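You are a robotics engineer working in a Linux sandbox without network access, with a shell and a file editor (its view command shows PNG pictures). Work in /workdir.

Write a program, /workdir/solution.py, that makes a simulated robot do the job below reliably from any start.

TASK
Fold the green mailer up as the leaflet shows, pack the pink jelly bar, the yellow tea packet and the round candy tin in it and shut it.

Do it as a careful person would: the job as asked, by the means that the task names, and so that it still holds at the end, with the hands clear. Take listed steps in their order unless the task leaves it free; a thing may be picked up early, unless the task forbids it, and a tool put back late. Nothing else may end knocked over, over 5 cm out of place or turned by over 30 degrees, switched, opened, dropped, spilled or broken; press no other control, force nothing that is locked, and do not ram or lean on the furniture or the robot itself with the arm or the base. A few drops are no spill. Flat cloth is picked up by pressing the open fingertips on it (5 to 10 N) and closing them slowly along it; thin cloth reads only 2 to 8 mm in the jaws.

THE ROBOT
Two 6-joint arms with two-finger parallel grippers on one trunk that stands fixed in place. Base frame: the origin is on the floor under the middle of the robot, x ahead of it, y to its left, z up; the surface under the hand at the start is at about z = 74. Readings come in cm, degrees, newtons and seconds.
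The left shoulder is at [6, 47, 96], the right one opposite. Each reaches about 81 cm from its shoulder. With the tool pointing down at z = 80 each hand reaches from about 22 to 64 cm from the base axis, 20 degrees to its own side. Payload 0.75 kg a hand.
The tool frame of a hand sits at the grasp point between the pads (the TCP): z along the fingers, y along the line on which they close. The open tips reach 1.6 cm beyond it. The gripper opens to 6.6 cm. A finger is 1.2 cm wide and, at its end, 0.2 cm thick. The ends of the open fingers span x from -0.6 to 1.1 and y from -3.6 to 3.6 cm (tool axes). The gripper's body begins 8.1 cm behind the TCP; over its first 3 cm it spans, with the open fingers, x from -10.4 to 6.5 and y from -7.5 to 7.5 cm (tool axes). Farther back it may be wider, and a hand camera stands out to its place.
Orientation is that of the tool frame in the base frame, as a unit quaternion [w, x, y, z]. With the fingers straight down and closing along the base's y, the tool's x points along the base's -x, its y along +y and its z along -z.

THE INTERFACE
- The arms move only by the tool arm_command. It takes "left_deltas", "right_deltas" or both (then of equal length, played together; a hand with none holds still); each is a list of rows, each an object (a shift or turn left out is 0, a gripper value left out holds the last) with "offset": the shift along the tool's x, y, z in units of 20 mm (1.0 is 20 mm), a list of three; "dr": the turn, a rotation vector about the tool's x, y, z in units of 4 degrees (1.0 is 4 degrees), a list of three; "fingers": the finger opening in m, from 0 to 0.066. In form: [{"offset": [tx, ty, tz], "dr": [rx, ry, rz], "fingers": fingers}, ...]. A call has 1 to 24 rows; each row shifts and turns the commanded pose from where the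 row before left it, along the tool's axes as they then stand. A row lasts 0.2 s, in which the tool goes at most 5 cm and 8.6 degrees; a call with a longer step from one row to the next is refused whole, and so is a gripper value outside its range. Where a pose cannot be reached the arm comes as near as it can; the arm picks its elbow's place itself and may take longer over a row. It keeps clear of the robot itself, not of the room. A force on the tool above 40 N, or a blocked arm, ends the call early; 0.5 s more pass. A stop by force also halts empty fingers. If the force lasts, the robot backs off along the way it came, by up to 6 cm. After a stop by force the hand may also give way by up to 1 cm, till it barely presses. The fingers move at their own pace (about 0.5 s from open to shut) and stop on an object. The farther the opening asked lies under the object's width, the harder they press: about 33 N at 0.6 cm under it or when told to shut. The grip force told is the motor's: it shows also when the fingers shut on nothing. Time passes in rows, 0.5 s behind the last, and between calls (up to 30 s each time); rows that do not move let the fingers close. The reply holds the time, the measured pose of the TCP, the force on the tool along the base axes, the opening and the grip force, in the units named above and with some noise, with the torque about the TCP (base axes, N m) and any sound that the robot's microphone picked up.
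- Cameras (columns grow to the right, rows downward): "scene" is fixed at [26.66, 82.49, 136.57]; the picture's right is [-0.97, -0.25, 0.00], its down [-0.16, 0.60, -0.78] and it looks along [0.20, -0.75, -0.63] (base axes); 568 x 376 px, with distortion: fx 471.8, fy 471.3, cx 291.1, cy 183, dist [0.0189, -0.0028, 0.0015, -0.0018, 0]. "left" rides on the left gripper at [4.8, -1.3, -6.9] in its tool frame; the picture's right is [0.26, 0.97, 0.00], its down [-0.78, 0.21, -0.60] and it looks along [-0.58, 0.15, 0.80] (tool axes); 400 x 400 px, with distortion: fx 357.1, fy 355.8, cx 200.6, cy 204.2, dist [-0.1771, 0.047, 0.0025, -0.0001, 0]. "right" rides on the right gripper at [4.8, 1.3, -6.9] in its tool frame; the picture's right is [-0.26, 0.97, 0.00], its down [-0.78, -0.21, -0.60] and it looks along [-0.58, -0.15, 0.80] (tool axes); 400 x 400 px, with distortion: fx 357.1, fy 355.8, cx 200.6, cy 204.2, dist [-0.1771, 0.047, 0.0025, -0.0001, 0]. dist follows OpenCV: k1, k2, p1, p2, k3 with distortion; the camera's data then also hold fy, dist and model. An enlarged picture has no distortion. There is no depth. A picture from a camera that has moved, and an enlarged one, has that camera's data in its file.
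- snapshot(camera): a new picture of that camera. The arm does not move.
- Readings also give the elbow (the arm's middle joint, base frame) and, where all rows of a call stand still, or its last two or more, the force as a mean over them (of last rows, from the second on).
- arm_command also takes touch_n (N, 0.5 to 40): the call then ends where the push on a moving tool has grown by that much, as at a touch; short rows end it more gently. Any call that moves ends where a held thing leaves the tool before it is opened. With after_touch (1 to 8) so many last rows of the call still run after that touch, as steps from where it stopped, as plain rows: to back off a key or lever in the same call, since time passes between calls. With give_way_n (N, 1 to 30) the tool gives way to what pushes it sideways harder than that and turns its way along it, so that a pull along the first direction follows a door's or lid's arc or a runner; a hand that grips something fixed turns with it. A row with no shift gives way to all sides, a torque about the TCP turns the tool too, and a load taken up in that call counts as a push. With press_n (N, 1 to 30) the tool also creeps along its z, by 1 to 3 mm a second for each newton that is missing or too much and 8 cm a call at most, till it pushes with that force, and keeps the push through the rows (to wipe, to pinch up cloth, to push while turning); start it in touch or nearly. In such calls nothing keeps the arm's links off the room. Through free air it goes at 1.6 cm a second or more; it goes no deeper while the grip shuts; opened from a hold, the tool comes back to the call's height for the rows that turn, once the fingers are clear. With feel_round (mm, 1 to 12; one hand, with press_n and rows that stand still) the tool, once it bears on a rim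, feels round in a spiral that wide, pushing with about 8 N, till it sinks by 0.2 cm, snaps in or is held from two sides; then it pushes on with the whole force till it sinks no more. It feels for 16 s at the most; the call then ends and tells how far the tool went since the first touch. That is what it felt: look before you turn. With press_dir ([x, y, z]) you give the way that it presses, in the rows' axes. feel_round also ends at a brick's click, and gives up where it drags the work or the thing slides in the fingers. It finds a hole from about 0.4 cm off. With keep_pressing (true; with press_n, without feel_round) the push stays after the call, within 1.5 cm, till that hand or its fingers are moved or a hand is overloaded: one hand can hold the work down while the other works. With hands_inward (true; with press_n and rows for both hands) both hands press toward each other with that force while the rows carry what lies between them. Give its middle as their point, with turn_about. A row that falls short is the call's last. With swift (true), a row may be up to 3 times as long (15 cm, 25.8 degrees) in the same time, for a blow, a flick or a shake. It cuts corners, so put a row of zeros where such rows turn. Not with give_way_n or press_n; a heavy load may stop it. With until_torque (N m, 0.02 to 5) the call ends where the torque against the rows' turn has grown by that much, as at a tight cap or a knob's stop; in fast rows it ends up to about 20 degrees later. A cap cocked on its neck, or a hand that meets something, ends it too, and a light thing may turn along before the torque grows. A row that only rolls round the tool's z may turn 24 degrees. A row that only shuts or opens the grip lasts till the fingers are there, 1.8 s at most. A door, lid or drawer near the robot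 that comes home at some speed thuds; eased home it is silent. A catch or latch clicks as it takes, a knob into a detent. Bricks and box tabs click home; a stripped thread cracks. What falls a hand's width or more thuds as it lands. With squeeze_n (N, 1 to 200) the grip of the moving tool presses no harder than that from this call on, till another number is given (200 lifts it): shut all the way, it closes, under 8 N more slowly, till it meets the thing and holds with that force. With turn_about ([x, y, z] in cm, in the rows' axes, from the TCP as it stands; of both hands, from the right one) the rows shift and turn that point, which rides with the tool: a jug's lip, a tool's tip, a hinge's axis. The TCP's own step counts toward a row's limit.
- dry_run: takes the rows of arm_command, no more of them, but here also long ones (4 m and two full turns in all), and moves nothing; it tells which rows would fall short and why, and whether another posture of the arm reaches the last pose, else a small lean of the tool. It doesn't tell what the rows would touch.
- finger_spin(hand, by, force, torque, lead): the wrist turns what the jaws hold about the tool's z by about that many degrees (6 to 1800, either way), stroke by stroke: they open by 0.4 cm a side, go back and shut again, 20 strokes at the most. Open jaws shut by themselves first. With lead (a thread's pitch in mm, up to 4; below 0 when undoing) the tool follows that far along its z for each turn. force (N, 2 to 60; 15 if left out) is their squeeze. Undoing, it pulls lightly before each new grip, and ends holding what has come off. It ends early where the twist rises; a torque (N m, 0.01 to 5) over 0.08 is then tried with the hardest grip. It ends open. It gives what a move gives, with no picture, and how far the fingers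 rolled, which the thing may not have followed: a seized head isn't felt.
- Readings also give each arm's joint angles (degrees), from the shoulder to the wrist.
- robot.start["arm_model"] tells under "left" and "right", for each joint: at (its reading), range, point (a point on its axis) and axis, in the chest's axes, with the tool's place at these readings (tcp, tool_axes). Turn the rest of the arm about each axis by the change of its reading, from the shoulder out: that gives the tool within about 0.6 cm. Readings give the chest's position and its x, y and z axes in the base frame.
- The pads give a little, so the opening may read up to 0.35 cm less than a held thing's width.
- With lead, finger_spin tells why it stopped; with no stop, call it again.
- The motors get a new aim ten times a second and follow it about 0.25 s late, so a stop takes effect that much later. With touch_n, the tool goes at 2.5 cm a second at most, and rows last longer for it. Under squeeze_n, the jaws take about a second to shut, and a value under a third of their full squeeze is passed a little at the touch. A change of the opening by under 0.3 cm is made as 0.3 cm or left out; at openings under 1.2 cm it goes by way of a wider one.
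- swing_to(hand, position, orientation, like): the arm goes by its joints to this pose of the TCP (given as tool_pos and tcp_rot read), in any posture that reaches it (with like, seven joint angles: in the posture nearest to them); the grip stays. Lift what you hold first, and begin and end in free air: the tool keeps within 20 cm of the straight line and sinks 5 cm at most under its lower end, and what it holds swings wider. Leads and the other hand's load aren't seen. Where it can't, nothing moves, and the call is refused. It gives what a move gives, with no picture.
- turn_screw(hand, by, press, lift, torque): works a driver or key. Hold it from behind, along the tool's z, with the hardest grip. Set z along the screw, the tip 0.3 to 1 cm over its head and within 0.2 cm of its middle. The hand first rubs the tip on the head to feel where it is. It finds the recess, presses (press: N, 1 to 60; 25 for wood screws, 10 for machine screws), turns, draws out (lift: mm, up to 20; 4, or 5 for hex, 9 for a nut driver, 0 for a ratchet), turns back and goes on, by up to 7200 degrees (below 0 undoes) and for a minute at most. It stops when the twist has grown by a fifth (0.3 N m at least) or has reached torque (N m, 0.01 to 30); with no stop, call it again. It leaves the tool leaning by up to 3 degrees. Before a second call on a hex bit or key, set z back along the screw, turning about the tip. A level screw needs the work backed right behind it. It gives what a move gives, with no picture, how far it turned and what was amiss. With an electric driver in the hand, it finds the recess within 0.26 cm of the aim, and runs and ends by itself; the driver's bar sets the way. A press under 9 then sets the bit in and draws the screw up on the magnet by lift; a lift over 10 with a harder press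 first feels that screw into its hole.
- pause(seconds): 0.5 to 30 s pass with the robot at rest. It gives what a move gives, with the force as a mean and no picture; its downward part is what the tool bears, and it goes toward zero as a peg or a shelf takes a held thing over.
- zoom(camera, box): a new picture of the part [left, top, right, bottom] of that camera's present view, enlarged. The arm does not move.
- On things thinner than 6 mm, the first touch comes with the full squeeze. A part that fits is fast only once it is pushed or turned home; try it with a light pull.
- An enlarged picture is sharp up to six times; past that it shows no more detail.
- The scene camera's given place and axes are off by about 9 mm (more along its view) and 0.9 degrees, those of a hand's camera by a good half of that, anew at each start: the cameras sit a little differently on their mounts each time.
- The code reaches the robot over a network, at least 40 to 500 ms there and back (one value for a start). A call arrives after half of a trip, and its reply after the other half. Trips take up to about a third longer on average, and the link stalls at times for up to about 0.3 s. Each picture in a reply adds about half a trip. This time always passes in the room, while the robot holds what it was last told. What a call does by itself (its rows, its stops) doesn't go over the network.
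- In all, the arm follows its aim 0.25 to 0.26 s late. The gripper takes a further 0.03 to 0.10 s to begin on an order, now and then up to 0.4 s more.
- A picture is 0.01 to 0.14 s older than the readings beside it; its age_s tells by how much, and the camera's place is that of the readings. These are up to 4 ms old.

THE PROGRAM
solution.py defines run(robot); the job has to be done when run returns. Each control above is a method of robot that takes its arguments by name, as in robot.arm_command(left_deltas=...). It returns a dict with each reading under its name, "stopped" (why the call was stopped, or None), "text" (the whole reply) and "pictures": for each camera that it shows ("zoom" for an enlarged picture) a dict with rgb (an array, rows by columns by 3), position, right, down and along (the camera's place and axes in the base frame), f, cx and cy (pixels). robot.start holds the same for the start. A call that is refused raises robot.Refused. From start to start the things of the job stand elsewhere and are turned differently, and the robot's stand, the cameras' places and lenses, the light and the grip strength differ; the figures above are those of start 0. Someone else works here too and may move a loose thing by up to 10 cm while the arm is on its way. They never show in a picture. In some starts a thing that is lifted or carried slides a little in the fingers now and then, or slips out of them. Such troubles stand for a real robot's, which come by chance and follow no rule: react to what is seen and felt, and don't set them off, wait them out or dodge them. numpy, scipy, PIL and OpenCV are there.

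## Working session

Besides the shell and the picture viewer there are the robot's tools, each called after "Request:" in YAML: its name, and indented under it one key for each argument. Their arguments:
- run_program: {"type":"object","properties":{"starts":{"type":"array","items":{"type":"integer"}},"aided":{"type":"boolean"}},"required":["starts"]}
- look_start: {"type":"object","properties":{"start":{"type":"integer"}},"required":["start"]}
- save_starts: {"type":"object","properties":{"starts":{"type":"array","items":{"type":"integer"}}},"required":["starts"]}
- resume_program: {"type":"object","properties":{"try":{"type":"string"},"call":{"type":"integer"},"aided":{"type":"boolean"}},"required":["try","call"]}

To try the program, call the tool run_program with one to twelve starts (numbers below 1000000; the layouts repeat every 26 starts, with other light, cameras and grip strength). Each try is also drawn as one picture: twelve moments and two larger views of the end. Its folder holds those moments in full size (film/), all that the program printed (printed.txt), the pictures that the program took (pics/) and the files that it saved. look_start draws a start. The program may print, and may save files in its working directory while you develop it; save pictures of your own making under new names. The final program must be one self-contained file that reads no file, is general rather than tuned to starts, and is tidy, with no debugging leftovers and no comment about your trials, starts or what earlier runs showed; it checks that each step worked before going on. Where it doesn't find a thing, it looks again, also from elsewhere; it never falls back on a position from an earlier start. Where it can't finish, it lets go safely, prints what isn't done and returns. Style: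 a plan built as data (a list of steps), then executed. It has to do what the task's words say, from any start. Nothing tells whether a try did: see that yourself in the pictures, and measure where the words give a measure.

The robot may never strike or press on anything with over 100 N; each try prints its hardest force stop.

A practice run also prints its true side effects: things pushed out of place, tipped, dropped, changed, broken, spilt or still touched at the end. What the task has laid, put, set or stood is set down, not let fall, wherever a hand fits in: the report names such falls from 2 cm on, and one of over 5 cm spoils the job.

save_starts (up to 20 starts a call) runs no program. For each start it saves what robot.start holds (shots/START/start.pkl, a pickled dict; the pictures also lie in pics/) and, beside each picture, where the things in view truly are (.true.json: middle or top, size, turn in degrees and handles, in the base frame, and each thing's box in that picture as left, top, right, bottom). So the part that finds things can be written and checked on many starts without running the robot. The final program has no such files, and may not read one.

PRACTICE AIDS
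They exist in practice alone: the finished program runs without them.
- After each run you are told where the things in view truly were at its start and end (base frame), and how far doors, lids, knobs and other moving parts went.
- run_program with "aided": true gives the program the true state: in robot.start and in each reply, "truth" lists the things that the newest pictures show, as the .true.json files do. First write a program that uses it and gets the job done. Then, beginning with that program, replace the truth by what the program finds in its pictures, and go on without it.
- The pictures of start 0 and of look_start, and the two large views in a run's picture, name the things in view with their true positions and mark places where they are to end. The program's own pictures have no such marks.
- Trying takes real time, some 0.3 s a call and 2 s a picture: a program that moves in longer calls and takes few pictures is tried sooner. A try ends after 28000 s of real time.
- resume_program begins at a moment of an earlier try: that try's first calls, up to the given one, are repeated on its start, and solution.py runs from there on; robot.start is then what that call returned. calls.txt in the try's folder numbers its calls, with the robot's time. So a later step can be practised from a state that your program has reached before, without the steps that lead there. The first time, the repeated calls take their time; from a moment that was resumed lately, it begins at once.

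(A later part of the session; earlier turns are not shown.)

```bash
cd /workdir && cat src/task.py
```

```text
# ---- The job ----

class Packer(Lookout):
    """The steps of the job. Each begins from the mailer as last seen, so it can be tried again."""

    def __init__(self, robot):
        super().__init__(robot)
        self.attempt = 0
        self.style = None
        self.front_rest = 0
        self.items = {}
        self.packed = {}

    def press(self, hand, k, force):
        self.play(press_on(hand, k, force))
        self.staying.add(hand)

    def lift(self, hand):
        self.play(lift_off(hand, self.keys[hand]))
        self.staying.discard(hand)

    def taking(self, hand, style):
        return pinch(hand, style, self.front_rest if self.holder else self.folds["front"])

    def take(self, hand, style):
        """Grip the mailer in this way."""
        self.play(self.taking(hand, style))
        self.holder, self.style, self.front_rest = hand, style, self.folds["front"]
        self.folds["front"] = max(self.front_rest, HELD)
        self.staying.add(hand)
        self.check_grip()
        self.look()
        self.regrip(hand)

    def check_grip(self):
        arm, (thin, thick) = self.arms[self.holder], (0.1, 0.5) if self.style else (0.55, 1.25)
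        if arm.grip < 15:
            self.play(grip_anew(self.holder, self.keys[self.holder]))
        if not thin < arm.width < thick or arm.grip < 15:
            raise Trouble(f"the {self.holder} hand has no grip on the mailer")

    def release(self):
        if self.holder:
            self.play(let_go(self.holder, self.keys[self.holder]))
            self.staying.discard(self.holder)
            self.holder, self.folds["front"] = None, self.front_rest

    def with_front(self, angle):
        """The holding hand's key that has the front wall at this angle."""
        k = self.keys[self.holder]
        x, _, z = key_pose(k)[:3, 1]
        return k if self.fixed else about_front(k, angle - np.degrees(np.arctan2(x, z)) % 180)

    def set_front(self, angle):
        """Turn the held front wall to this angle."""
        if not self.fixed and gap(key_pose(self.keys[self.holder]), key_pose(self.with_front(angle)))[1] > 1.5:
            self.follow(self.holder, [self.with_front(angle)], turn=3, rest=True)
            self.folds["front"] = angle

    def fitting(self, hand, styles):
        """Those of these ways to pinch the mailer in which the hand is clear of its other panels."""
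        card = self.card_points(front=HELD)
        gaps = [self.clearance(hand, self.box @ key_pose(grip_key(hand, style)), 3.8, card) for style in styles]
        return [style for style, clear in zip(styles, gaps) if clear >= min(max(gaps), 0.4)]

    def best_place(self, moves, hands):
        """Where these hands, keeping their places on the mailer, should draw it for these moves; and the room there."""
        grips = {hand: self.keys[hand] for hand in hands}
        return self.spot([to(hand, k) for hand, k in grips.items()] + moves, grips)

    def bring(self, moves, followed=False):
        """With the hand that grips it, bring the mailer to where these moves have room; says whether it moved."""
        hands = [self.holder, other(self.holder)][:1 + followed]
        place, _ = self.best_place(moves, hands)
        if np.all(place == self.place()):
            return False
        self.drag(place, hands)
        return True

    def leave_for(self, moves):
        """Where a hand holds the mailer: bring it to where these moves have room, and let go."""
        if self.holder:
            self.bring(let_go(self.holder, self.keys[self.holder]) + moves)
            self.release()
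            self.look()

    def pressing(self, hand, points, place):
        """The best way to press flat card at one of these points and draw it to a place: its room, hand and moves."""
        card, way, options = self.card_points(), self.way_to(place), []
        flat, raised = KDTree(card[card[:, 2] < TABLE_Z + 0.6]), card[card[:, 2] > TABLE_Z + 1]
        for n, ((x, y), lean) in enumerate(product(points, (12, 27, 40))):
            k = mirror(key((x, y, 0), 0, (5, lean)), side_of(hand))
            pose, moves = self.box @ key_pose(moved(k, UP)), press_on(hand, k, 9)
            barred = flat.query(apply(self.box, k[POINT]))[0] > 1.2 or self.clearance(hand, pose, 0, raised) < 0.4
            options.append((min(self.hand_rooms(hand, moves, way).min(), 1.5) - n / 40 - 99 * barred, hand, moves))
        return max(options)

    def slide(self, place):
        """Draw the mailer toward a place with a fingertip of each hand, or else of one."""
        pressings = [self.pressing(hand, DRAW_BY, place) for hand in HANDS]
        if min(pressings)[0] < -0.4:
            place = np.r_[place[:2], self.place()[2]]
            pressings = [max(self.pressing(hand, ((3, 0), (-1.5, 0)), place) for hand in HANDS)]
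        for _, _, moves in pressings:
            self.play(moves)
        self.drag(place, [hand for _, hand, _ in pressings], 0)
        for _, hand, _ in pressings:
            self.lift(hand)
        self.look()

    def make_room(self, moves):
        """Leave the mailer standing free where these moves have room."""
        def merit(option):
            taking = self.taking(*option)
            here, there = self.room(taking), self.spot(taking + moves, {option[0]: grip_key(*option)})[1]
            return min(4 * here, here + 0.5, there, 1.8) - options.index(option) / 60

        self.leave_for(moves)
        for slack in (0.3, 0.6, 1.0):
            if self.room(moves) >= min(1.3, self.spot(moves)[1]) - slack:
                break
            options = [(hand, style) for hand in HANDS for style in self.fitting(hand, LEANING + UPRIGHT)]
            best = max(options, key=merit)
            if self.room(self.taking(*best)) < -0.3:
                self.slide(self.spot(self.taking("left", *UPRIGHT[:1]))[0])
            else:
                self.take(*best)
                self.leave_for(moves)

    def hold(self, hand, work, styles, wall=HELD):
        """Have this hand hold the mailer in one of these ways, with the front wall at this angle, at a place where
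        the moves that work(grip) gives have room."""
        def working(k):
            return [along(hand, [k])] + work(k)

        jobs = {style: working(grip_key(hand, style, wall)) for style in self.fitting(hand, styles)}
        rooms = {style: min(self.spot([to(hand, grip_key(hand, style))] + job)[1], 1.6) for style, job in jobs.items()}
        style = max(jobs, key=lambda style: rooms[style] - styles.index(style) / 12)
        taking, enough = self.taking(hand, style), min(rooms[style] - 0.4, 0.6)
        if (self.holder != hand or self.style not in styles
                or self.best_place(working(self.with_front(wall)), [hand])[1] < enough):
            self.leave_for(taking + jobs[style])
            if (self.room(taking) < 0.6
                    or self.spot(taking[-1:] + jobs[style], {hand: grip_key(hand, style)})[1] < enough):
                self.make_room(taking + jobs[style])
                self.make_room(taking)
            self.take(hand, style)
        self.check_grip()
        self.regrip(hand)
        moved_it = self.bring(working(self.with_front(wall)))
        self.set_front(wall)
        if moved_it:
            self.look()

    def work(self, holder, moves, styles):
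        """Hold the mailer and make these moves, which are worked out anew from the last look."""
        self.hold(holder, moves, styles)
        self.play(moves(self.keys[holder]))

    def explore(self):
        """Find the flat mailer, calibrate both arms on it, and survey the table."""
        for hand in HANDS:
            self.arms.settle(hand)
        views = [View(self.robot.snapshot(camera=name)["pictures"][name]) for name in ("scene", *HANDS)]
        place, seen = find_blank(views, (38, 5), 28, range(-180, 180, 4))
        if seen < 300:
            for hand in HANDS:
                self.park(hand)
            raise Trouble("the flat mailer is not found")
        self.box = standing(place)
        self.leaflet_x = max(59, self.card_points()[:, 0].max())
        views = self.calibrate(11 + 2 * self.attempt)
        self.table_x, self.leaflet_x, self.board = survey(views, self.box)
        self.things["board"] = apply(self.board, slab(BOARD))

    def slide_for(self, moves):
        """Draw the flat mailer to where these moves have room."""
        for enough in (1.2, 0.6, 0.3, 0):
            place, _ = self.spot(moves, None, range(-5, 21, 5), enough)
            if np.all(place == self.place()):
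                break
            self.slide(place)

    def start_front(self):
        push, down = (12, 2.5) if self.folds["front"] > 6 else ((12, 5), (13, 3.5), (13, 6.5))[self.attempt % 3]
        creasing = press_on("left", HOLD_FRONT, 15) + crease_front()
        self.slide_for(press_on("left", HOLD_FLAT, 18) + flick_front(push, down) + creasing)
        self.press("left", HOLD_FLAT, 22)
        self.look()
        self.play(flick_front(push, down))
        self.lift("left")

    def crease_front(self):
        moves = press_on("left", HOLD_FRONT, 15) + crease_front()
        if self.room(moves) < -0.3:
            self.slide_for(moves)
        self.press("left", HOLD_FRONT, 15)
        self.look()
        self.play(crease_front())
        self.lift("left")

    def raise_back(self):
        self.hold("right", lambda grip: under_lid(grip) + press_on("right", HOLD_BACK, 15) + raise_back(),
                  LEANING, self.folds["front"] + 8)
        self.play(under_lid(self.keys["right"]))
        self.release()
        self.press("right", HOLD_BACK, 15)
        self.play(raise_back())
        self.lift("right")

    def crease_back(self):
        """Lay the back wall over and press it down beside its crease, so that it springs back to upright."""
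        def creasing(lean):
            return [to("right", back_key(112, lean)), along("right", [back_key(160, lean)])]

        rest, hold = self.folds["back"], press_on("right", HOLD_STRIP, 16)
        self.make_room(hold + lay_back(rest) + creasing(40) + ease_back())
        self.press("right", HOLD_STRIP, 16)
        self.play(lay_back(self.folds["back"]))
        self.staying.add("left")
        self.lift("right")
        self.look({"back": 145})
        start = self.folds["back"]
        lean = max((32, 40, 48, 24, 56), key=lambda lean: min(self.room(creasing(lean)), 1))
        self.play([to("right", back_key(start - 25, lean)), along("right", [back_key(start, lean)], step=1.0)])
        with suppress(Stopped):
            for stage in range(1, 12):
                self.follow("right", [back_key(start + 3 * stage, lean, min(4 + 1.5 * stage, 20))] * 2, step=1.0)
                tip = apply(inverse(self.box) @ self.arms["right"].true, cuboid((-0.35, 0.85), (-0.2, 0.2), TIP[2:]))
                pressed = np.degrees(np.arctan2(tip[:, 2] - CARD, tip[:, 0] - 5.15)).max()
                if pressed > 157 + 2 * self.attempt or np.linalg.norm(self.arms["right"].force) > 30:
                    break
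        self.follow("right", [back_key(start, lean), back_key(start - 25, lean)], step=1.0)
        self.press("right", HOLD_STRIP, 16)
        self.play(ease_back())
        self.staying.discard("left")
        self.lift("right")
        self.folds.update({"left back ear": -20, "right back ear": -20})

    def fold_ears(self, hand):
        def moves(_):
            both = [(end, self.folds[wall], self.folds[f"{hand} {wall} ear"])
                    for end, wall in ((1, "back"), (-1, "front"))]
            return sum((fold_ear(hand, end, HELD if end < 0 else wall, ear) for end, wall, ear in both if ear < 84), [])

        self.work(other(hand), moves, LEANING)

    def start_side(self, side):
        """Roll the mailer onto this side's strip, which starts the outer wall's fold."""
        def moves(grip):
            return rock("left", grip, side_of(side), 62 + 3 * min(self.attempt, 3))

        if min(self.folds[ear] for ear in ears(side)) < 60:
            self.fold_ears(side)
        wall = min((self.front_rest if self.holder else self.folds["front"]) + 4, HELD)
        self.hold("left", moves, UPRIGHT if side == "left" else LEANING, wall)
        self.make_way("left", [], self.card_points()[::9] + 14 * UP)
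        self.play(moves(self.keys["left"]))

    def roll_side(self, hand):
        """Roll a side strip over the ears and squeeze it till its tab clicks into the floor."""
        outer, slope = np.cumsum([self.folds[f"{hand} {part}"] for part in ("outer", "top", "inner")])[[0, 2]]
        first, then = (raise_strip(hand), curl_strip(hand)) if slope < 125 else (take_curled(hand, outer, slope), [])
        if self.folds["back"] < 87:
            first = right_back(hand, self.folds["back"]) + first
        rest = then + roll_strip(hand) + close_strip(hand) + seat_tab(hand) + leave_strip(hand)
        whole = self.spot([to(other(hand), grip_key(other(hand), *ASIDE))] + first + rest)[1] > 0.4
        self.hold(other(hand), lambda _: first + rest * int(whole), ASIDE)
        self.play(first)
        if not whole:
            self.bring(rest, followed=True)
        self.arms.text = ""
        self.play(then + roll_strip(hand))
        for opening in (0.8, 0.7, 0.85, 0.8):
            with suppress(Stopped):
                self.play(close_strip(hand))
                if self.arms[hand].width < 1.2:
                    self.play(seat_tab(hand, opening))
            if "click" in self.arms.text:
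                break
            self.play(lower_strip(hand, self.arms[hand].width + 0.3))
        self.play(leave_strip(hand))
        if "click" not in self.arms.text:
            raise Trouble(f"the {hand} side wall has not clicked home")

    def open_lid(self):
        self.work("left", lambda _: open_lid("right", self.folds["lid"]), ASIDE + LEANING[:3])

    def fold_flap(self):
        self.work("left", lambda _: fold_flap("right", self.folds["lid"], self.folds["flap"]), BY_SIDE)

    def bend_wing(self, hand):
        def moves(_):
            return bend_wing(hand, self.folds["lid"], self.folds[hand + " wing"])

        self.hold(other(hand), lambda grip: moves(grip) + fold_wing(hand, self.folds["lid"]), BY_SIDE)
        self.play(moves(None))

    def fold_wing(self, hand):
        self.work(other(hand), lambda _: fold_wing(hand, self.folds["lid"], self.folds[hand + " wing"]), BY_SIDE)

    def raise_lid(self):
        """Lift a half shut lid. Under a low one there is no room to grip the mailer, so a fingertip holds it down."""
        def moves(_):
            ways = [raise_lid("left", self.folds["lid"], self.folds["flap"], (back, 59)) for back in (8, 15, 22, 0)]
            return max(ways, key=lambda way: min(self.room(way), 1))

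        if self.folds["lid"] < 42:
            self.work("right", moves, BY_SIDE)
        else:
            self.press("right", mirror(HOLD_WALL, -1), 16)
            self.play(moves(None))
            self.lift("right")
        self.look({"lid": -10})

    def shut_lid(self):
        """Tuck the flap in and press the lid home; a lid that is half shut is first raised again."""
        def tip():
            return tip_lid("left", self.folds["lid"], self.folds["flap"])

        if self.folds["lid"] > 72:
            self.play([to("left", lid_tip("left", self.folds["lid"], 7, 0, 5.5, 3))] + press_lid("left")[1:])
            return
        for _ in range(3):
            if self.folds["lid"] > 4:
                self.raise_lid()
        for hand in HANDS:
            if self.folds[hand + " wing"] < 82:
                self.fold_wing(hand)
                self.look({hand + " wing": 92})
        rest = lower_lid("left") + press_lid("left")
        self.hold("right", lambda grip: let_go("right", grip) + tip() + rest, BY_SIDE)
        self.play(tip())
        self.release()
        self.folds.update(lid=25, flap=124)
        self.park("right")
        self.play(rest)

    def inside(self, pose):
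        return np.all(np.abs(apply(inverse(self.box), pose[:3, 3])[:2]) < (4.6, 7.4))

    def packed_points(self):
        """Points on the tops of the items in the mailer."""
        tops = [apply(self.box @ pose, slab(ITEMS[name])) for name, pose in self.packed.items()]
        return np.vstack([np.empty((0, 3)), *tops])

    def level_of(self, name, pose):
        """The height of what an item at this place would stand on."""
        if np.all(np.abs(apply(inverse(self.board), pose[:3, 3])[:2]) < np.array(BOARD[:2]) / 2):
            return TABLE_Z + BOARD[2]
        tops = self.packed_points()
        under = np.all(np.abs(apply(inverse(pose), tops)[:, :2]) < np.array(ITEMS[name][:2]) / 2 - 0.2, axis=1)
        return round(tops[under, 2].max(initial=TABLE_Z + CARD * self.inside(pose)), 1)

    def note(self, view, name, near, span):
        """Look for an item in a view and keep its pose; says whether it is there."""
        pose = find_item(view, name, near, span, self.level_of(name, frame(self.box[:3, :3], near)))
        if pose is not None and pose[2, 3] != self.level_of(name, pose):
            pose = find_item(view, name, pose[:3, 3], 4, self.level_of(name, pose))
        if pose is not None:
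            self.items[name] = pose
            self.things[name] = apply(pose, slab(ITEMS[name]))
        return pose is not None

    def find(self, name):
        """Look from above: over the board, on the way to the mailer, and round them; says whether the item is seen."""
        board, box = self.board[:3, 3], self.box[:3, 3]
        round_board = [board + shift for shift in ((-10, 0, 0), (10, 0, 0), (0, -12, 0))]
        for target, first in product((board, (board + box) / 2, box, *round_board), (0, 5)):
            with suppress(Trouble):
                self.turn_to("right", target, FROM_ABOVE[first:])
                view = self.shot("right")
                for neighbour in set(ITEMS) - set(self.packed) - {name}:
                    self.note(view, neighbour, target, 20)
                if self.note(view, name, target, 20):
                    return True
        return False

    def grasp(self, name):
        """The hand's pose for the best of the ways to take an item, and its clearance there."""
        arm, size, item = self.arms["right"], ITEMS[name], self.items[name]
        cloud = np.vstack([self.card_points(), self.packed_points(),
                           *(points for thing, points in self.things.items() if thing not in (name, "board"))])
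        cloud, options = cloud[cloud[:, 2] > item[2, 3] + 0.5], []
        turns, leans = range(0, 360, 20 if name == "candy tin" else 180), (0, 8, 16) if self.inside(item) else (0,)
        for turn, tilt, lean in product(turns, (0, -10, 10, -18, 18), leans):
            hold = frame(rot(np.radians((tilt, lean, 0))), (0, 0, 0.4 + abs(tilt) / 20))
            pose = item @ frame(rz(np.radians(turn))) @ hold @ key_pose(item_key(0, 0, -0.4, 0))
            if all(arm.allows(arm.kin.solve(frame(p=up * UP) @ pose), OPEN) for up in (0, 8)):
                twist = abs(np.degrees(arm.kin.solve(pose)[5]))
                clear = min(self.clearance("right", pose, min(size[1] + 2.2, OPEN), cloud), 0.8)
                cost = abs(tilt) / 20 + lean / 60 + (twist / 160) ** 4 + gap(arm.true, pose)[1] / 600
                options.append((clear - cost, pose, clear))
        if not options:
            raise Trouble(f"the {name} is out of reach")
        return max(options, key=lambda option: option[0])[1:]

    def pick(self, name):
        """Come down on an item, looking at it on the way, and lift it."""
        arm, size = self.arms["right"], ITEMS[name]
        self.idle.discard("right")
        pose, _ = self.grasp(name)
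        for _ in range(5):
            self.reach("right", frame(p=6.5 * UP) @ pose, OPEN)
            if not self.note(self.shot("right"), name, self.items[name][:3, 3], 5) and not self.find(name):
                raise Trouble(f"the {name} is gone")
            pose, _ = self.grasp(name)
            if np.all(np.array(gap(arm.true, frame(p=6.5 * UP) @ pose)) < (1.5, 22)):
                break
        else:
            raise Trouble(f"the {name} does not lie still")
        opening = min(size[1] + 2.2, OPEN)
        above = frame(p=2.5 * UP) @ pose
        self.arms.play({"right": line(arm.true, above, 1.5) + line(above, pose, 1.0)}, {"right": opening})
        self.arms.play({"right": [pose] * 2}, {"right": 0}, rest=False, squeeze_n=10 if name == "candy tin" else 4.5)
        for _ in range(3):
            if arm.width > size[1] + 0.1:
                self.arms.take(self.robot.pause(seconds=1))
        self.things.pop(name)
        self.arms.play({"right": line(pose, above, 1.3)}, rest=False)

    def check_held(self, name):
        if not -0.7 < self.arms["right"].width - ITEMS[name][1] < 0.5:
            raise Trouble(f"the {name} is not in the hand")

    def carry_in(self, name, moves):
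        """Pick an item up and make these moves with it, checking before each that it is still held."""
        self.pick(name)
        self.check_held(name)
        body = apply(inverse(key_pose(item_key(0, 0, 0, 0))), block(ITEMS[name]))
        self.load["right"] = hull_planes(body), body
        self.staying.add("right")
        self.look()
        self.filled = True
        for move in moves:
            if self.arms["right"].opening == 0:
                self.check_held(name)
            self.play([move])
        self.load.clear()
        self.staying.discard("right")

    def seen_inside(self, name):
        """Whether an item shows within the mailer's rim, however it lies there."""
        for first in (0, 5):
            self.turn_to("right", self.box[:3, 3], FROM_ABOVE[first:])
            if area_inside(self.shot("right"), name, self.box) > 4:
                return True
        return False

    def pack(self, name, ys):
        """Set an item into the mailer, at the first of these y where it lies lowest, and see that it lies there.
        One that has slipped into the mailer is taken up and set down again, if the fingers fit round it."""
        berths = [frame(p=(1, y, self.level_of(name, self.box @ frame(p=(1, y, 0))) - TABLE_Z)) for y in ys]
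        berth = min(berths, key=lambda berth: berth[2, 3])
        moves = put_in(ITEMS[name], *berth[1:3, 3])
        self.make_room(moves + pinch("left", *BY_SIDE))
        if self.find(name):
            if self.inside(self.items[name]) and (self.attempt > 3 or self.grasp(name)[1] < 0.2):
                berth = inverse(self.box) @ self.items[name]
            else:
                self.carry_in(name, moves)
                self.look()
        if not self.seen_inside(name):
            raise Trouble(f"the {name} is not seen in the mailer")
        self.packed[name] = berth
        self.things.pop(name, None)

    def check(self, goal):
        """Look at the folds that a step should have made; gives what is amiss, or None."""
        for ways in (LOOKS, LOOKS[::-1]):
            self.look({name: expected for name, (expected, _, _) in goal.items()}, ways)
            faults = [name for name, (_, low, high) in goal.items() if not low <= self.folds[name] <= high]
            if not faults:
                break
        else:
            return f"the {faults[0]} panel stands at {self.folds[faults[0]]:.0f} degrees"
        for side in HANDS:
            if f"{side} top" in goal:
                self.fixed |= {name: goal[name][0] for name in locked(side)}
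                self.fixed |= dict.fromkeys(["front", "back", *ears(side)], 90)
                self.folds |= self.fixed
                self.front_rest = 90

    def back_off(self, hand):
        """Open the fingers a little and draw the hand away from whatever it touches."""
        arm = self.arms[hand]
        start, inward = arm.true, unit((arm.kin.shoulder - arm.true[:3, 3]) * [1, 1, 0])
        for shift in (UP - 6 * start[:3, 2], 6 * UP, 5 * UP + 3 * inward, 5 * UP + (3, 0, 0)):
            with suppress(Trouble):
                self.arms.play({hand: [start] * 3 + line(start, frame(p=shift) @ start, 1.5)},
                               {hand: arm.width + 2}, squeeze_n=200)
                break
        self.idle.add(hand)

    def let_all_go(self):
        """Draw both hands back from the work, the holding one last."""
        for hand in sorted(set(HANDS) - self.idle, key=lambda hand: hand in self.staying):
            self.back_off(hand)
        if self.holder:
            self.holder, self.folds["front"] = None, self.front_rest
        self.staying.clear()
        self.load.clear()


def locked(side):
    """A side wall that has not locked springs back, so its outer panel tells."""
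    return {f"{side} outer": (90, 83, 98), f"{side} top": (81, -10, 125), f"{side} inner": (98, -10, 135)}


def ears(side, least=83):
    return {f"{side} {wall} ear": (89, least, 125) for wall in ("front", "back")}


def started(side):
    """The folds of a side whose wall has been started."""
    return {f"{side} outer": (25, 16, 100)} | ears(side, 60)


# Each step: what it does, its method and arguments, and the folds that must be seen after it (expected, least, most).
PLAN = [
    ("find the mailer and the board", Packer.explore, (), {}),
    ("start the front wall's fold", Packer.start_front, (), {"front": (23, 16, 110)}),
    ("fold the front wall up", Packer.crease_front, (), {"front": (77, 62, 100)}),
    ("start the back wall's fold", Packer.raise_back, (), {"back": (40, 28, 100)}),
    ("fold the back wall up", Packer.crease_back, (), {"back": (89, 82, 97)}),
    ("fold the left ears in", Packer.fold_ears, ("left",), ears("left")),
    ("fold the right ears in", Packer.fold_ears, ("right",), ears("right")),
    ("start the right side wall's fold", Packer.start_side, ("right",), started("right")),
    ("roll the right side wall in and lock it", Packer.roll_side, ("right",), locked("right")),
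    ("lean the lid back", Packer.open_lid, (), {"lid": (-14, -30, -6)}),
    ("start the left side wall's fold", Packer.start_side, ("left",), started("left")),
    ("roll the left side wall in and lock it", Packer.roll_side, ("left",), locked("left")),
    ("pack the jelly bar", Packer.pack, ("jelly bar", (2.8,)), {}),
    ("pack the tea packet", Packer.pack, ("tea packet", (-2.3, 2.3)), {}),
    ("pack the candy tin", Packer.pack, ("candy tin", (0, 2, -2)), {}),
    ("fold the flap in", Packer.fold_flap, (), {"flap": (57, 40, 80)}),
    ("start the right wing's fold", Packer.bend_wing, ("right",), {"right wing": (43, 30, 110)}),
    ("fold the right wing in", Packer.fold_wing, ("right",), {"right wing": (92, 84, 115)}),
    ("start the left wing's fold", Packer.bend_wing, ("left",), {"left wing": (43, 30, 110)}),
    ("fold the left wing in", Packer.fold_wing, ("left",), {"left wing": (92, 84, 115)}),
    ("shut the lid", Packer.shut_lid, (), {"lid": (90, 85, 100), "flap": (88, 50, 130)}),
]


def carry_out(packer, step, arguments, goal):
    """Try a step a few times; gives what was amiss the last time, or None once it has worked."""
    for attempt in range(7):
        packer.attempt = attempt
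        try:
            if attempt and packer.board is not None and not packer.check(goal) and goal:
                return None
            step(packer, *arguments)
            if goal and (fault := packer.check(goal)):
                raise Trouble(fault)
            return None
        except Exception as trouble:
            amiss = trouble
            packer.let_all_go()
    return amiss


def run(robot):
    packer = Packer(robot)
    for number, (_, *step) in enumerate(PLAN):
        if amiss := carry_out(packer, *step):
            print(f"Stopped: {amiss}. Not done: " + "; ".join(words for words, *_ in PLAN[number:]) + ".")
            break
    for hand in HANDS:
        with suppress(Trouble):
            packer.park(hand)
```

```bash
cd /workdir && cat src/motion.py src/cell.py
```

```text
# ---- Driving the arms ----

class Trouble(Exception):
    """A step did not work."""


class Stopped(Trouble):
    """A move was cut short."""


def off_body(hand, pose, opening, margin=0.0):
    """Whether the hand keeps clear of the robot's own body."""
    x, _, z = apply(pose, hand_shape(hand, np.ceil(opening))[2]).T
    return not np.any((x < 17.8 + margin) & (z < 83.8 + margin))


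class Arm:
    """Keeps track of one arm's commanded pose and aims past each joint's friction and sag."""

    def __init__(self, hand, start):
        self.hand = hand
        self.kin = Kinematics(hand, start)
        self.trim = np.zeros((2, 6))
        self.way = np.zeros(6)
        self.offset = np.zeros(6)
        self.read(start)
        self.aim = self.pose.copy()
        self.opening = 6.6
        self.goal = None
        self.unsure = True

    def read(self, reply):
        w, x, y, z = reply[self.hand + "_tcp_rot"]
        self.pose = frame(Rotation.from_quat([x, y, z, w]).as_matrix(), reply[self.hand + "_tool_pos"])
        self.q = self.kin.joints(reply[self.hand + "_joint angles"])
        solved = self.kin.solve(self.pose)
        if solved is not None and np.abs(solved - self.q).max() < np.radians(0.4):
            self.q = (self.q + 2 * solved) / 3
        self.width = reply[self.hand + "_gripper_width"]
        self.grip = reply[self.hand + "_gripper_force"]
        self.force = np.array(reply[self.hand + "_force"])

    def lose(self):
        """After a stop the commanded pose is only roughly known."""
        self.aim, self.goal, self.unsure = self.kin.pose(self.q + self.lead(self.q, 0) / 2), None, True

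    @property
    def true(self):
        """The tool's pose, corrected for the joints' reading errors."""
        return self.kin.pose(self.q + self.offset)

    def solve(self, pose):
        """The joint readings at which the tool truly has this pose, or None."""
        q = self.kin.solve(pose)
        return None if q is None else q - self.offset

    def allows(self, q, opening):
        """Whether the robot takes an aim at these true joints: in range, not at full stretch, clear of its body."""
        limits = np.maximum(np.radians([360, 69, 360, 170, 120, 170]), np.abs(self.q) + 1e-3)
        if q is None or np.any(np.abs(q - self.offset) > limits):
            return False
        if q[2] - self.offset[2] < min(self.kin.kink + 0.2, self.q[2] - 1e-3):
            return False
        return off_body(self.hand, self.kin.pose(q - self.offset), opening, 0.6)

    def lead(self, q, way):
        """How far the command must lie ahead of the joints for them to move this way (0: to rest)."""
        reach = np.hypot(*(self.kin.links(q)[1] - self.kin.shoulder)[:2])
        rising = np.radians([0.2, -0.15, 0.12, 0.2, 0.2, 0.2]) + self.trim[0]
        falling = np.radians([-0.18, -0.1 - 0.044 * reach, -0.7, -0.18, -0.33, -0.22]) + self.trim[1]
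        return (rising + falling) / 2 + way * (rising - falling) / 2

    def commands(self, last, path, rest):
        """Commanded poses that make the joints follow a path of joint angles."""
        aims = []
        for q in path:
            step = q - last
            moving = np.abs(step) > np.radians(0.03)
            self.way = np.where(moving, np.sign(step), self.way)
            last = np.where(moving, q, last)
            aims.append(self.kin.pose(q + self.lead(q, self.way)))
        if rest:
            aims += [aims[-1]] * 2 + [self.kin.pose(path[-1] + self.lead(path[-1], 0.4 * self.way))]
        return aims

    def learn(self, start, goal):
        """After a move through free air: take over part of what the joints have missed."""
        for j in np.flatnonzero(np.abs(self.q - start) > np.radians(0.15)):
            miss = np.clip(goal[j] - self.q[j], -0.006, 0.006)
            self.trim[0 if self.way[j] > 0 else 1, j] += 0.3 * miss
        self.trim = np.clip(self.trim, -0.01, 0.01)

    def row(self, aim, opening):
        """The row that takes the commanded pose to this aim."""
        shift = self.aim[:3, :3].T @ (aim[:3, 3] - self.aim[:3, 3])
        turn = np.degrees(rotvec(self.aim[:3, :3].T @ aim[:3, :3]))
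        self.aim = aim
        return {"offset": (shift / 2).tolist(), "dr": (turn / 4).tolist(),
                "fingers": float(np.clip(opening, 0, 6.6)) / 100}


class Arms:
    """Plays paths of tool poses, as the motors read them, on one or both arms."""

    def __init__(self, robot):
        self.robot = robot
        self.arm = {hand: Arm(hand, robot.start) for hand in HANDS}
        self.text = ""

    def __getitem__(self, hand):
        return self.arm[hand]

    def take(self, reply):
        for arm in self.arm.values():
            arm.read(reply)
        self.text += reply["text"]
        return reply

    def swing(self, hand, q):
        """Go by the joints; this also sets the commanded pose to a known value."""
        arm = self.arm[hand]
        pose, like = arm.kin.pose(q), np.insert(np.degrees(q) * arm.kin.sense, 2, 0.0)
        x, y, z, w = Rotation.from_matrix(pose[:3, :3]).as_quat()
        self.take(self.robot.swing_to(hand=hand, position=pose[:3, 3].tolist(), orientation=[w, x, y, z],
                                      like=like.tolist()))
        arm.aim, arm.goal, arm.unsure = pose.copy(), None, False

    def settle(self, hand):
        """In free air: where the hand is not where it was sent, set its commanded pose anew."""
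        arm = self.arm[hand]
        if arm.unsure or arm.goal is not None and np.any(np.array(gap(arm.kin.pose(arm.goal), arm.pose)) > (0.8, 2.5)):
            try:
                self.swing(hand, arm.q + arm.lead(arm.q, 0))
            except self.robot.Refused:
                arm.unsure = True
            arm.goal = arm.q

    def play(self, paths, openings=None, pushes=None, rest=True, free=False, **options):
        """Each path has one pose a row; openings (cm) are one value or one a row."""
        count = max(len(path) for path in paths.values())
        aims, grips, joints, before = {}, {}, {}, {}
        for hand, path in paths.items():
            arm = self.arm[hand]
            joints[hand] = [arm.solve(pose) for pose in list(path) + [path[-1]] * (count - len(path))]
            if any(q is None for q in joints[hand]):
                raise Trouble(f"the {hand} hand does not reach")
            for k, (point, force) in enumerate((pushes or {}).get(hand, [])):
                if np.any(force):
                    joints[hand][k] = joints[hand][k] + arm.kin.give(joints[hand][k] + arm.offset, point, force)
            joints[hand][len(path):] = [joints[hand][len(path) - 1]] * (count - len(path))
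            before[hand] = arm.q if arm.goal is None else arm.goal
            arm.goal = joints[hand][-1]
            aims[hand] = arm.commands(before[hand], joints[hand], rest)
            grip = list(np.atleast_1d((openings or {}).get(hand, arm.opening)))
            grips[hand] = grip + [grip[-1]] * (len(aims[hand]) - len(grip))
            if not all(off_body(hand, aim, width) for aim, width in zip(aims[hand], grips[hand])):
                arm.goal = None
                raise Trouble(f"the {hand} hand would meet the robot")
            arm.opening = grip[-1]
        rows = {hand: [] for hand in paths}
        for k in range(len(next(iter(aims.values())))):
            starts = {hand: self.arm[hand].aim for hand in paths}
            parts = int(max(max(d / 4.8, a / 8.3) for d, a in (gap(starts[h], aims[h][k]) for h in paths))) + 1
            for part in range(1, parts + 1):
                for hand in paths:
                    rows[hand].append(self.arm[hand].row(blend(starts[hand], aims[hand][k], part / parts),
                                                         grips[hand][k]))
        total = len(next(iter(rows.values())))
        for chunk in np.array_split(np.arange(total), (total + 23) // 24):
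            deltas = {hand + "_deltas": [rows[hand][k] for k in chunk] for hand in paths}
            reply = self.take(self.robot.arm_command(**deltas, **options))
            if reply["stopped"] or "out of reach" in reply["text"]:
                slipped = "left the tool" in (reply["stopped"] or "")
                for hand in paths if slipped else HANDS:
                    self.arm[hand].lose()
                if slipped:
                    return reply
                raise Stopped(reply["stopped"] or "a hand fell short")
        if free:
            for hand in paths:
                self.arm[hand].learn(before[hand], joints[hand][-1])
        return reply


def line(A, B, step=3.0, turn=7.0):
    """Poses from A (left out) to B, at most step cm and turn degrees apart."""
    distance, angle = gap(A, B)
    count = int(max(distance / step, angle / turn)) + 1
    return [blend(A, B, (k + 1) / count) for k in range(count)]


def tool_axes(roll, lean=(0, 0)):
    """Fingers down with the hand's camera looking along the bearing roll (degrees); lean then moves
    the wrist over by so many degrees toward x and y."""
    return rot(np.radians([-lean[1], lean[0], 0])) @ rz(np.radians(roll)) @ np.diag([-1.0, 1.0, -1.0])


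# ---- Moving among the things on the table ----

# A key is one pose of a hand in the mailer's frame: the place of a fingertip (finger -1 or 1; 0 is midway between
# them), the hand's roll and lean, the opening, and the force with which the tip pushes.
POINT, ROLL, LEAN, OPENING, FINGER, PUSH = slice(0, 3), 3, slice(4, 6), 6, 7, slice(8, 11)
OPEN = 6.6


def key(point, roll=0, lean=(0, 0), opening=0, finger=0, push=(0, 0, 0)):
    return np.array([*point, roll, *lean, opening, finger, *push], float)


def moved(k, shift=(0, 0, 0), push=(0, 0, 0), opening=None):
    return key(k[POINT] + shift, k[ROLL], k[LEAN], k[OPENING] if opening is None else opening, k[FINGER], push)


def mirror(k, side):
    return k * [1, side, 1, side, 1, side, 1, side, 1, side, 1]


def key_pose(k):
    R = tool_axes(k[ROLL], k[LEAN])
    return frame(R, k[POINT] - R @ (TIP + [0, k[FINGER] * k[OPENING] / 2, 0]))


def carried(k, T):
    """The key after a rigid motion."""
    axes = T[:3, :3] @ tool_axes(k[ROLL], k[LEAN])
    lean = np.degrees(np.arccos(min(-axes[2, 2], 1))) * unit(1e-9 - axes[:2, 2])
    rest = tool_axes(k[ROLL], lean).T @ axes
    return key(apply(T, k[POINT]), k[ROLL] - np.degrees(np.arctan2(rest[1, 0], rest[0, 0])), lean,
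               k[OPENING], k[FINGER], k[PUSH])


def turned(k, point, turn):
    """The key turned about a point by a rotation vector (degrees)."""
    R = rot(np.radians(turn))
    return carried(k, frame(R, point - R @ point))


def set_on(k, level, force=0):
    """The key raised or lowered till the fingers bear on this level."""
    lowest = apply(key_pose(k), np.vstack(hand_hulls("left", k[OPENING])[:2]))[:, 2].min()
    return moved(k, (0, 0, level - lowest), (0, 0, -force))


def between(a, b, step, turn):
    """Keys from a (left out) to b, at most step cm and turn degrees apart."""
    count = int(max(np.linalg.norm(b[POINT] - a[POINT]) / step, gap(key_pose(a), key_pose(b))[1] / turn,
                    abs(b[ROLL] - a[ROLL]) / turn, abs(b[OPENING] - a[OPENING]) / 1.6,
                    np.abs(b[PUSH] - a[PUSH]).max() / 6)) + 1
    return [a + (b - a) * (k + 1) / count for k in range(count)]


def standing(places):
    """The mailer's frame for a place on the table (x, y, heading), or for each of several."""
    x, y, heading = np.moveaxis(np.asarray(places, float), -1, 0)
    c, s, o = np.cos(np.radians(heading)), np.sin(np.radians(heading)), 0 * x
    return np.stack([c, -s, o, x, s, c, o, y, o, o, o + 1, o + TABLE_Z, o, o, o, o + 1],
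                    axis=-1).reshape(*x.shape, 4, 4)


def side_of(hand):
    return 1 if hand == "left" else -1


def other(hand):
    return HANDS[hand == "left"]


class Cell:
    """Both arms, what is known of the things on the table, and moves among them."""

    HOME = {"left": frame(tool_axes(0), (24, 52, 96)), "right": frame(tool_axes(0), (28, -30, 100))}

    def __init__(self, robot):
        self.robot = robot
        self.arms = Arms(robot)
        self.box = np.eye(4)
        self.folds = dict.fromkeys(NAMES[1:], 0.0)
        self.things = {}
        self.keys = {hand: key((0, 0, 30)) for hand in HANDS}
        self.load = {}
        self.idle = set(HANDS)
        self.staying = set()
        self.holder = None
        self.table_x = self.leaflet_x = self.board = None

    def arm_points(self, hand):
        """Points on a hand and its forearm."""
        arm = self.arms[hand]
        elbow, wrist, pose = arm.kin.links(arm.q + arm.offset)
        forearm = np.linspace(wrist, elbow, 12)[:, None] + 4 * np.vstack([np.eye(3), -np.eye(3)])
        return np.vstack([apply(pose, hand_shape(hand, round(arm.opening))[2]), forearm.reshape(-1, 3)])

    def card_points(self, **folds):
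        frames = panel_frames(self.folds | folds, self.box)
        return np.vstack([apply(frames[name], points) for name, points in CARD_POINTS.items()])

    def obstacles(self, hand):
        return np.vstack([self.card_points(), self.arm_points(other(hand)), *self.things.values()])

    def clearance(self, hand, pose, opening, cloud):
        """How far (cm) the hand and its load keep from these points, the table and the leaflet."""
        planes, corners, _ = hand_shape(hand, round(2 * max(opening, self.arms[hand].width * (hand in self.load))) / 2)
        if hand in self.load:
            planes, corners = planes + [self.load[hand][0]], np.vstack([corners, self.load[hand][1]])
        local = apply(inverse(pose), cloud)
        local = local[(np.abs(local - [-2.5, 0, -9]) < [13, 11, 14]).all(axis=1)]
        x, _, z = apply(pose, corners).T
        gaps = [3.0, z.min() - TABLE_Z, (self.leaflet_x + 0.3 * (z - TABLE_Z) - x).min()]
        if len(local):
            gaps += [(local @ part[:, :3].T + part[:, 3]).max(axis=1).min() for part in planes]
        return min(gaps)

    def route(self, hand, goal, opening):
        """Joint paths through free air from where the hand is to a pose: away, across, and in."""
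        arm, cloud = self.arms[hand], self.obstacles(hand)
        ends = [arm.q + arm.offset, arm.kin.solve(goal)]
        if not arm.allows(ends[1], opening):
            raise Trouble(f"the {hand} hand does not reach")
        openings = [arm.opening, opening]

        def stretch(a, b):
            fine = [arm.kin.pose(a + (b - a) * t) for t in np.linspace(0, 1, 5)]
            count = int(4 * max(max(d / 3.8, t / 7.6) for d, t in map(gap, fine, fine[1:]))) + 1
            return list(np.linspace(a, b, count + 1)[1:])

        def free(a, b, widths, margins):
            count = 2 * len(stretch(a, b))
            for t in np.random.default_rng(0).permutation(count) + 1:
                q = a + (b - a) * t / count
                margin = margins[0] + (margins[1] - margins[0]) * t / count
                if any(not arm.allows(q, w) or self.clearance(hand, arm.kin.pose(q), w, cloud) < margin
                       for w in widths):
                    return False
            return True

        gates = []
        for q, width in zip(ends, openings):
            pose = arm.kin.pose(q)
            near = min(self.clearance(hand, pose, width, cloud) - 0.3, 1.2)
            inward = unit((arm.kin.shoulder - pose[:3, 3]) * [1, 1, 0])
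            shifts = [UP * up - pose[:3, 2] * back + inward * pull
                      for up, back, pull in product((0, 2.5, 6, 11, 17), (0, 3, 8), (0, 6))]
            tries = [(np.linalg.norm(s), arm.kin.solve(frame(pose[:3, :3], pose[:3, 3] + s))) for s in shifts]
            gates.append([(cost, gate) for cost, gate in tries
                          if arm.allows(gate, width) and free(q, gate, [width], (min(near, 0.3), 1.2))])
        pairs = sorted(product(*gates), key=lambda pair: pair[0][0] + pair[1][0])
        for middle in ([], [arm.kin.solve(self.HOME[hand])]):
            for (_, first), (_, last) in pairs:
                stops = [first, *middle, last]
                if all(free(a, b, set(openings), (1.2, 1.2)) for a, b in zip(stops, stops[1:])):
                    away = stretch(ends[0], first) if first is not ends[0] else []
                    across = sum((stretch(a, b) for a, b in zip(stops, stops[1:])), [])
                    path = away + across + stretch(last, ends[1])
                    return [arm.kin.pose(q) for q in path], [openings[0]] * len(away) + [opening]
        raise Trouble(f"the {hand} hand finds no free way")

    def reach(self, hand, pose, opening):
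        """Go to a pose through free air."""
        self.arms.settle(hand)
        path, openings = self.route(hand, pose, opening)
        self.arms.play({hand: path}, {hand: openings}, free=True)

    def travel(self, hand, k):
        self.idle.discard(hand)
        self.reach(hand, self.box @ key_pose(k), k[OPENING])
        self.keys[hand] = k

    def park(self, hand):
        self.reach(hand, self.HOME[hand], OPEN)
        self.idle.add(hand)

    def make_way(self, hand, poses, *clouds):
        """Park the other hand if it is idle and near any of these poses or points."""
        if other(hand) in self.idle:
            own = np.vstack([*clouds, *(apply(pose, hand_shape(hand, OPEN)[2][::4]) for pose in poses)])
            if KDTree(self.arm_points(other(hand))).query(own, distance_upper_bound=5)[0].min() < 5:
                self.park(other(hand))

    def follow(self, hand, keys, step=1.5, turn=7.5, grip=None, rest=False, **options):
        """Move from the hand's last key through these, pushing as they say."""
        rows = []
        for k in keys:
            rows += between(self.keys[hand], k, step, turn)
            self.keys[hand] = k
        self.arms.play({hand: [self.box @ key_pose(k) for k in rows]},
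                       {hand: [k[OPENING] for k in rows] if grip is None else grip},
                       {hand: [(apply(self.box, k[POINT]), self.box[:3, :3] @ k[PUSH]) for k in rows]}, rest, **options)

    def regrip(self, hand):
        """Note where a gripping hand truly is on the mailer."""
        k = self.keys[hand]
        self.keys[hand] = carried(k, inverse(self.box) @ self.arms[hand].true @ inverse(key_pose(k)))
        return self.keys[hand]

    def play(self, moves):
        """Carry out a list of moves."""
        for hand, keys, options in moves:
            self.make_way(hand, [self.box @ key_pose(k) for k in keys])
            if options is None:
                self.travel(hand, keys[0])
            else:
                self.follow(hand, keys, **options)

    def body_margin(self, places, points):
        """For each place of the mailer (x, y, heading): how far these points of its frame keep from the robot."""
        columns, index = np.unique(places * [1, 0, 1], axis=0, return_inverse=True)
        x = standing(columns)[:, 0] @ np.insert(points, 3, 1, axis=1).T
        return np.maximum(x - 18.4, points[:, 2] - 10.4).min(axis=1)[index.ravel()]

    def margins(self, places, points):
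        """Likewise: how far they keep from the leaflet, and from the board with its things."""
        points = np.insert(points[points[:, 2] < points[:, 2].min() + 14], 3, 1, axis=1).T
        boxes, height = standing(places), points[2]
        u, v = (np.abs(row @ boxes @ points) for row in inverse(self.board)[:2])
        outside = np.maximum(u - BOARD[0] / 2, v - BOARD[1] / 2)
        over_board, over_items = (np.minimum(height - top, 8 * (height - top)) for top in (1, 2.8))
        return np.array([self.leaflet_x + 0.3 * height - boxes[:, 0] @ points,
                         np.minimum(np.maximum(outside, over_board),
                                    np.maximum(outside + 1.5, over_items))]).min(axis=2)

    def card_room(self, places):
        """For each place of the mailer: its room from the robot, the leaflet, the board and the table's edge."""
        frames = panel_frames(self.folds)
        outline = np.vstack([apply(frames[name], points) for name, points in OUTLINES.items()])
        leaflet, board = self.margins(places, outline)
        return np.array([self.body_margin(places, outline) + 0.9, leaflet + 1, np.minimum(board - 0.5, 4 * board),
                         places[:, 0] - self.table_x - 3])

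    def joint_rooms(self, hand, paths):
        """For each path of tool poses: the room that it has in the arm's reach and in its joints' ranges."""
        arm = self.arms[hand]
        q, spare = arm.kin.solve_all(paths)
        q = np.degrees(q - arm.offset)
        rolls = q[..., [3, 5]]
        flips = (np.abs(np.diff(rolls, axis=1, prepend=rolls[:, :1])) > 150).any(axis=2)
        turn = np.where(flips, -12, 170 - np.abs(rolls).max(axis=2))
        return np.array([(spare - 1) / 1.5, (68.5 - q[..., 1]) / 2, np.minimum(q[..., 4] - 10, 120 - q[..., 4]) / 3,
                         np.where(turn > 0, turn * np.sin(np.radians(q[..., 4])) / 2, turn / 3)]).min(axis=2)

    def hand_rooms(self, hand, moves, places):
        """For each place of the mailer: the room that this hand's moves have in its joints' ranges and among things.
        A fingertip may push only on the table, and not straight away from the shoulder, where it would dig in."""
        arm, runs = self.arms[hand], []
        for mover, stops, options in moves:
            for k in stops if mover == hand else ():
                runs += [[k]] if options is None or not runs else [runs.pop() + between(last, k, 6, 15)]
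                last = k
        if not runs:
            return np.full((1, len(places)), 9.0)
        boxes, keys = standing(places), sum(runs, [])
        joints = np.min([self.joint_rooms(hand, boxes[:, None] @ list(map(key_pose, run))) for run in runs], axis=0)
        poses, shapes = np.array(list(map(key_pose, keys))), [hand_shape(hand, round(k[OPENING])) for k in keys]
        q, _ = arm.kin.solve_all(boxes[joints.min(axis=0).argmax()] @ poses)
        aims = [pose @ inverse(arm.kin.pose(true)) @ arm.kin.pose(true - arm.offset) for pose, true in zip(poses, q)]
        rooms = [joints,
                 self.body_margin(places, np.vstack([apply(aim, shape[2]) for aim, shape in zip(aims, shapes)])),
                 self.margins(places, np.vstack([apply(pose, shape[1]) for pose, shape in zip(poses, shapes)]))]
        for k in keys:
            if k[PUSH].any():
                tip, push = boxes[:, :2] @ [*k[POINT], 1], boxes[:, :2, :2] @ k[PUSH][:2]
                outward = tip - arm.kin.shoulder[:2]
                digging = np.sum(push * outward, axis=1) / np.linalg.norm(outward, axis=1) / np.linalg.norm(k[PUSH])
                rooms += [tip[:, 0] - self.table_x + 1, 12 * (0.7 - digging)]
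        return np.vstack(rooms)

    def way_room(self, places, grips):
        """The room on the way to each of these places for the card and for hands with these keys."""
        ways = np.linspace(self.place(), places, 7, axis=1)
        rooms = [self.card_room(ways[:, 1:-1].reshape(-1, 3))[2:].min(axis=0)
                 .reshape(len(places), -1).min(axis=1) + 1.5]
        for hand, k in (grips or {}).items():
            joints = self.joint_rooms(hand, standing(ways) @ key_pose(k))
            rooms += list(joints + np.minimum(0.7 + 2 * joints, 0.7))
        return np.min(rooms, axis=0)

    def room(self, moves, places=None):
        """The least room (cm) that these moves have where the mailer stands, or that they and the card would have
        at each of these places."""
        where = self.place()[None] if places is None else places
        rooms = np.vstack([self.hand_rooms(hand, moves, where) for hand in HANDS])
        return rooms.min() if places is None else np.vstack([rooms, self.card_room(places)]).min(axis=0)

    def place(self):
        """Where the mailer stands: x, y and heading."""
        return np.array([*self.box[:2, 3], np.degrees(np.arctan2(self.box[1, 0], self.box[0, 0]))])

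    def way_to(self, place):
        """Places on the way there, clear of the robot's body and of the leaflet."""
        places = np.linspace(self.place(), place, int(np.linalg.norm((place - self.place()) / [1.3, 1.3, 4.5])) + 2)
        body, leaflet = np.minimum(self.card_room(places[1:-1])[:2], 0)
        places[1:-1, 0] += np.clip(leaflet - body, -3, 3)
        return places

    def drag(self, place, hands, lift=0.3):
        """Draw the mailer to a place with these hands, which keep their places on it and their pushes."""
        boxes, paths, pushes = [standing(step) for step in self.way_to(place)], {}, {}
        for hand in hands:
            k = self.keys[hand]
            paths[hand] = ([box @ key_pose(moved(k, lift * UP)) for box in boxes]
                           + [boxes[-1] @ key_pose(moved(k, -lift / 3 * UP))])
            tips = np.array([apply(box, k[POINT]) for box in boxes])
            pull = 0.5 * np.linalg.norm(k[PUSH]) * unit(tips[-1] - tips[0] + 1e-6)
            pushes[hand] = [(tip, k[PUSH] + pull) for tip in (*tips, tips[-1])]
        self.make_way(hands[0], paths[hands[0]], apply(boxes[-1] @ inverse(self.box), self.card_points()[::9]))
        self.arms.play(paths, None, pushes)
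        self.box = self.arms[hands[0]].true @ inverse(key_pose(self.keys[hands[0]])) if self.holder else boxes[-1]
        self.box = standing(self.place())

    def spot(self, moves, grips=None, headings=range(-50, 61, 10), enough=1.5):
        """The mailer's present place if these moves have enough room there, else a better one near it that hands with
        these keys can draw it to; and the room."""
        here = self.place()
        allowed = min(headings) - 4 < here[2] < max(headings) + 4
        if allowed and self.room(moves) >= enough:
            return here, self.room(moves)
        places = np.array(list(product(np.arange(26, 53, 2.0), np.arange(-6, 31, 3.0), headings)))
        rough = np.minimum(self.room([(hand, keys[-1:], None) for hand, keys, _ in moves], places),
                           self.way_room(places, grips))
        places = places[rough > min(rough.max(), 2) - 3]
        for _ in range(2):
            places = np.vstack([here, places]) if allowed else places
            effort = np.linalg.norm((places - here) / [1, 1, 4], axis=1)
            rooms = np.minimum(self.room(moves, places), np.where(effort > 0, self.way_room(places, grips), 9))
            order = np.argsort(0.04 * effort + 0.4 * (effort > 0) - np.minimum(rooms, 2.2))
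            best = places[order[0]], rooms[order[0]]
            places = (places[order[:4], None] + list(product((-1, 0, 1), (-1.5, 0, 1.5), (-4, 0, 4)))).reshape(-1, 3)
        return best
```

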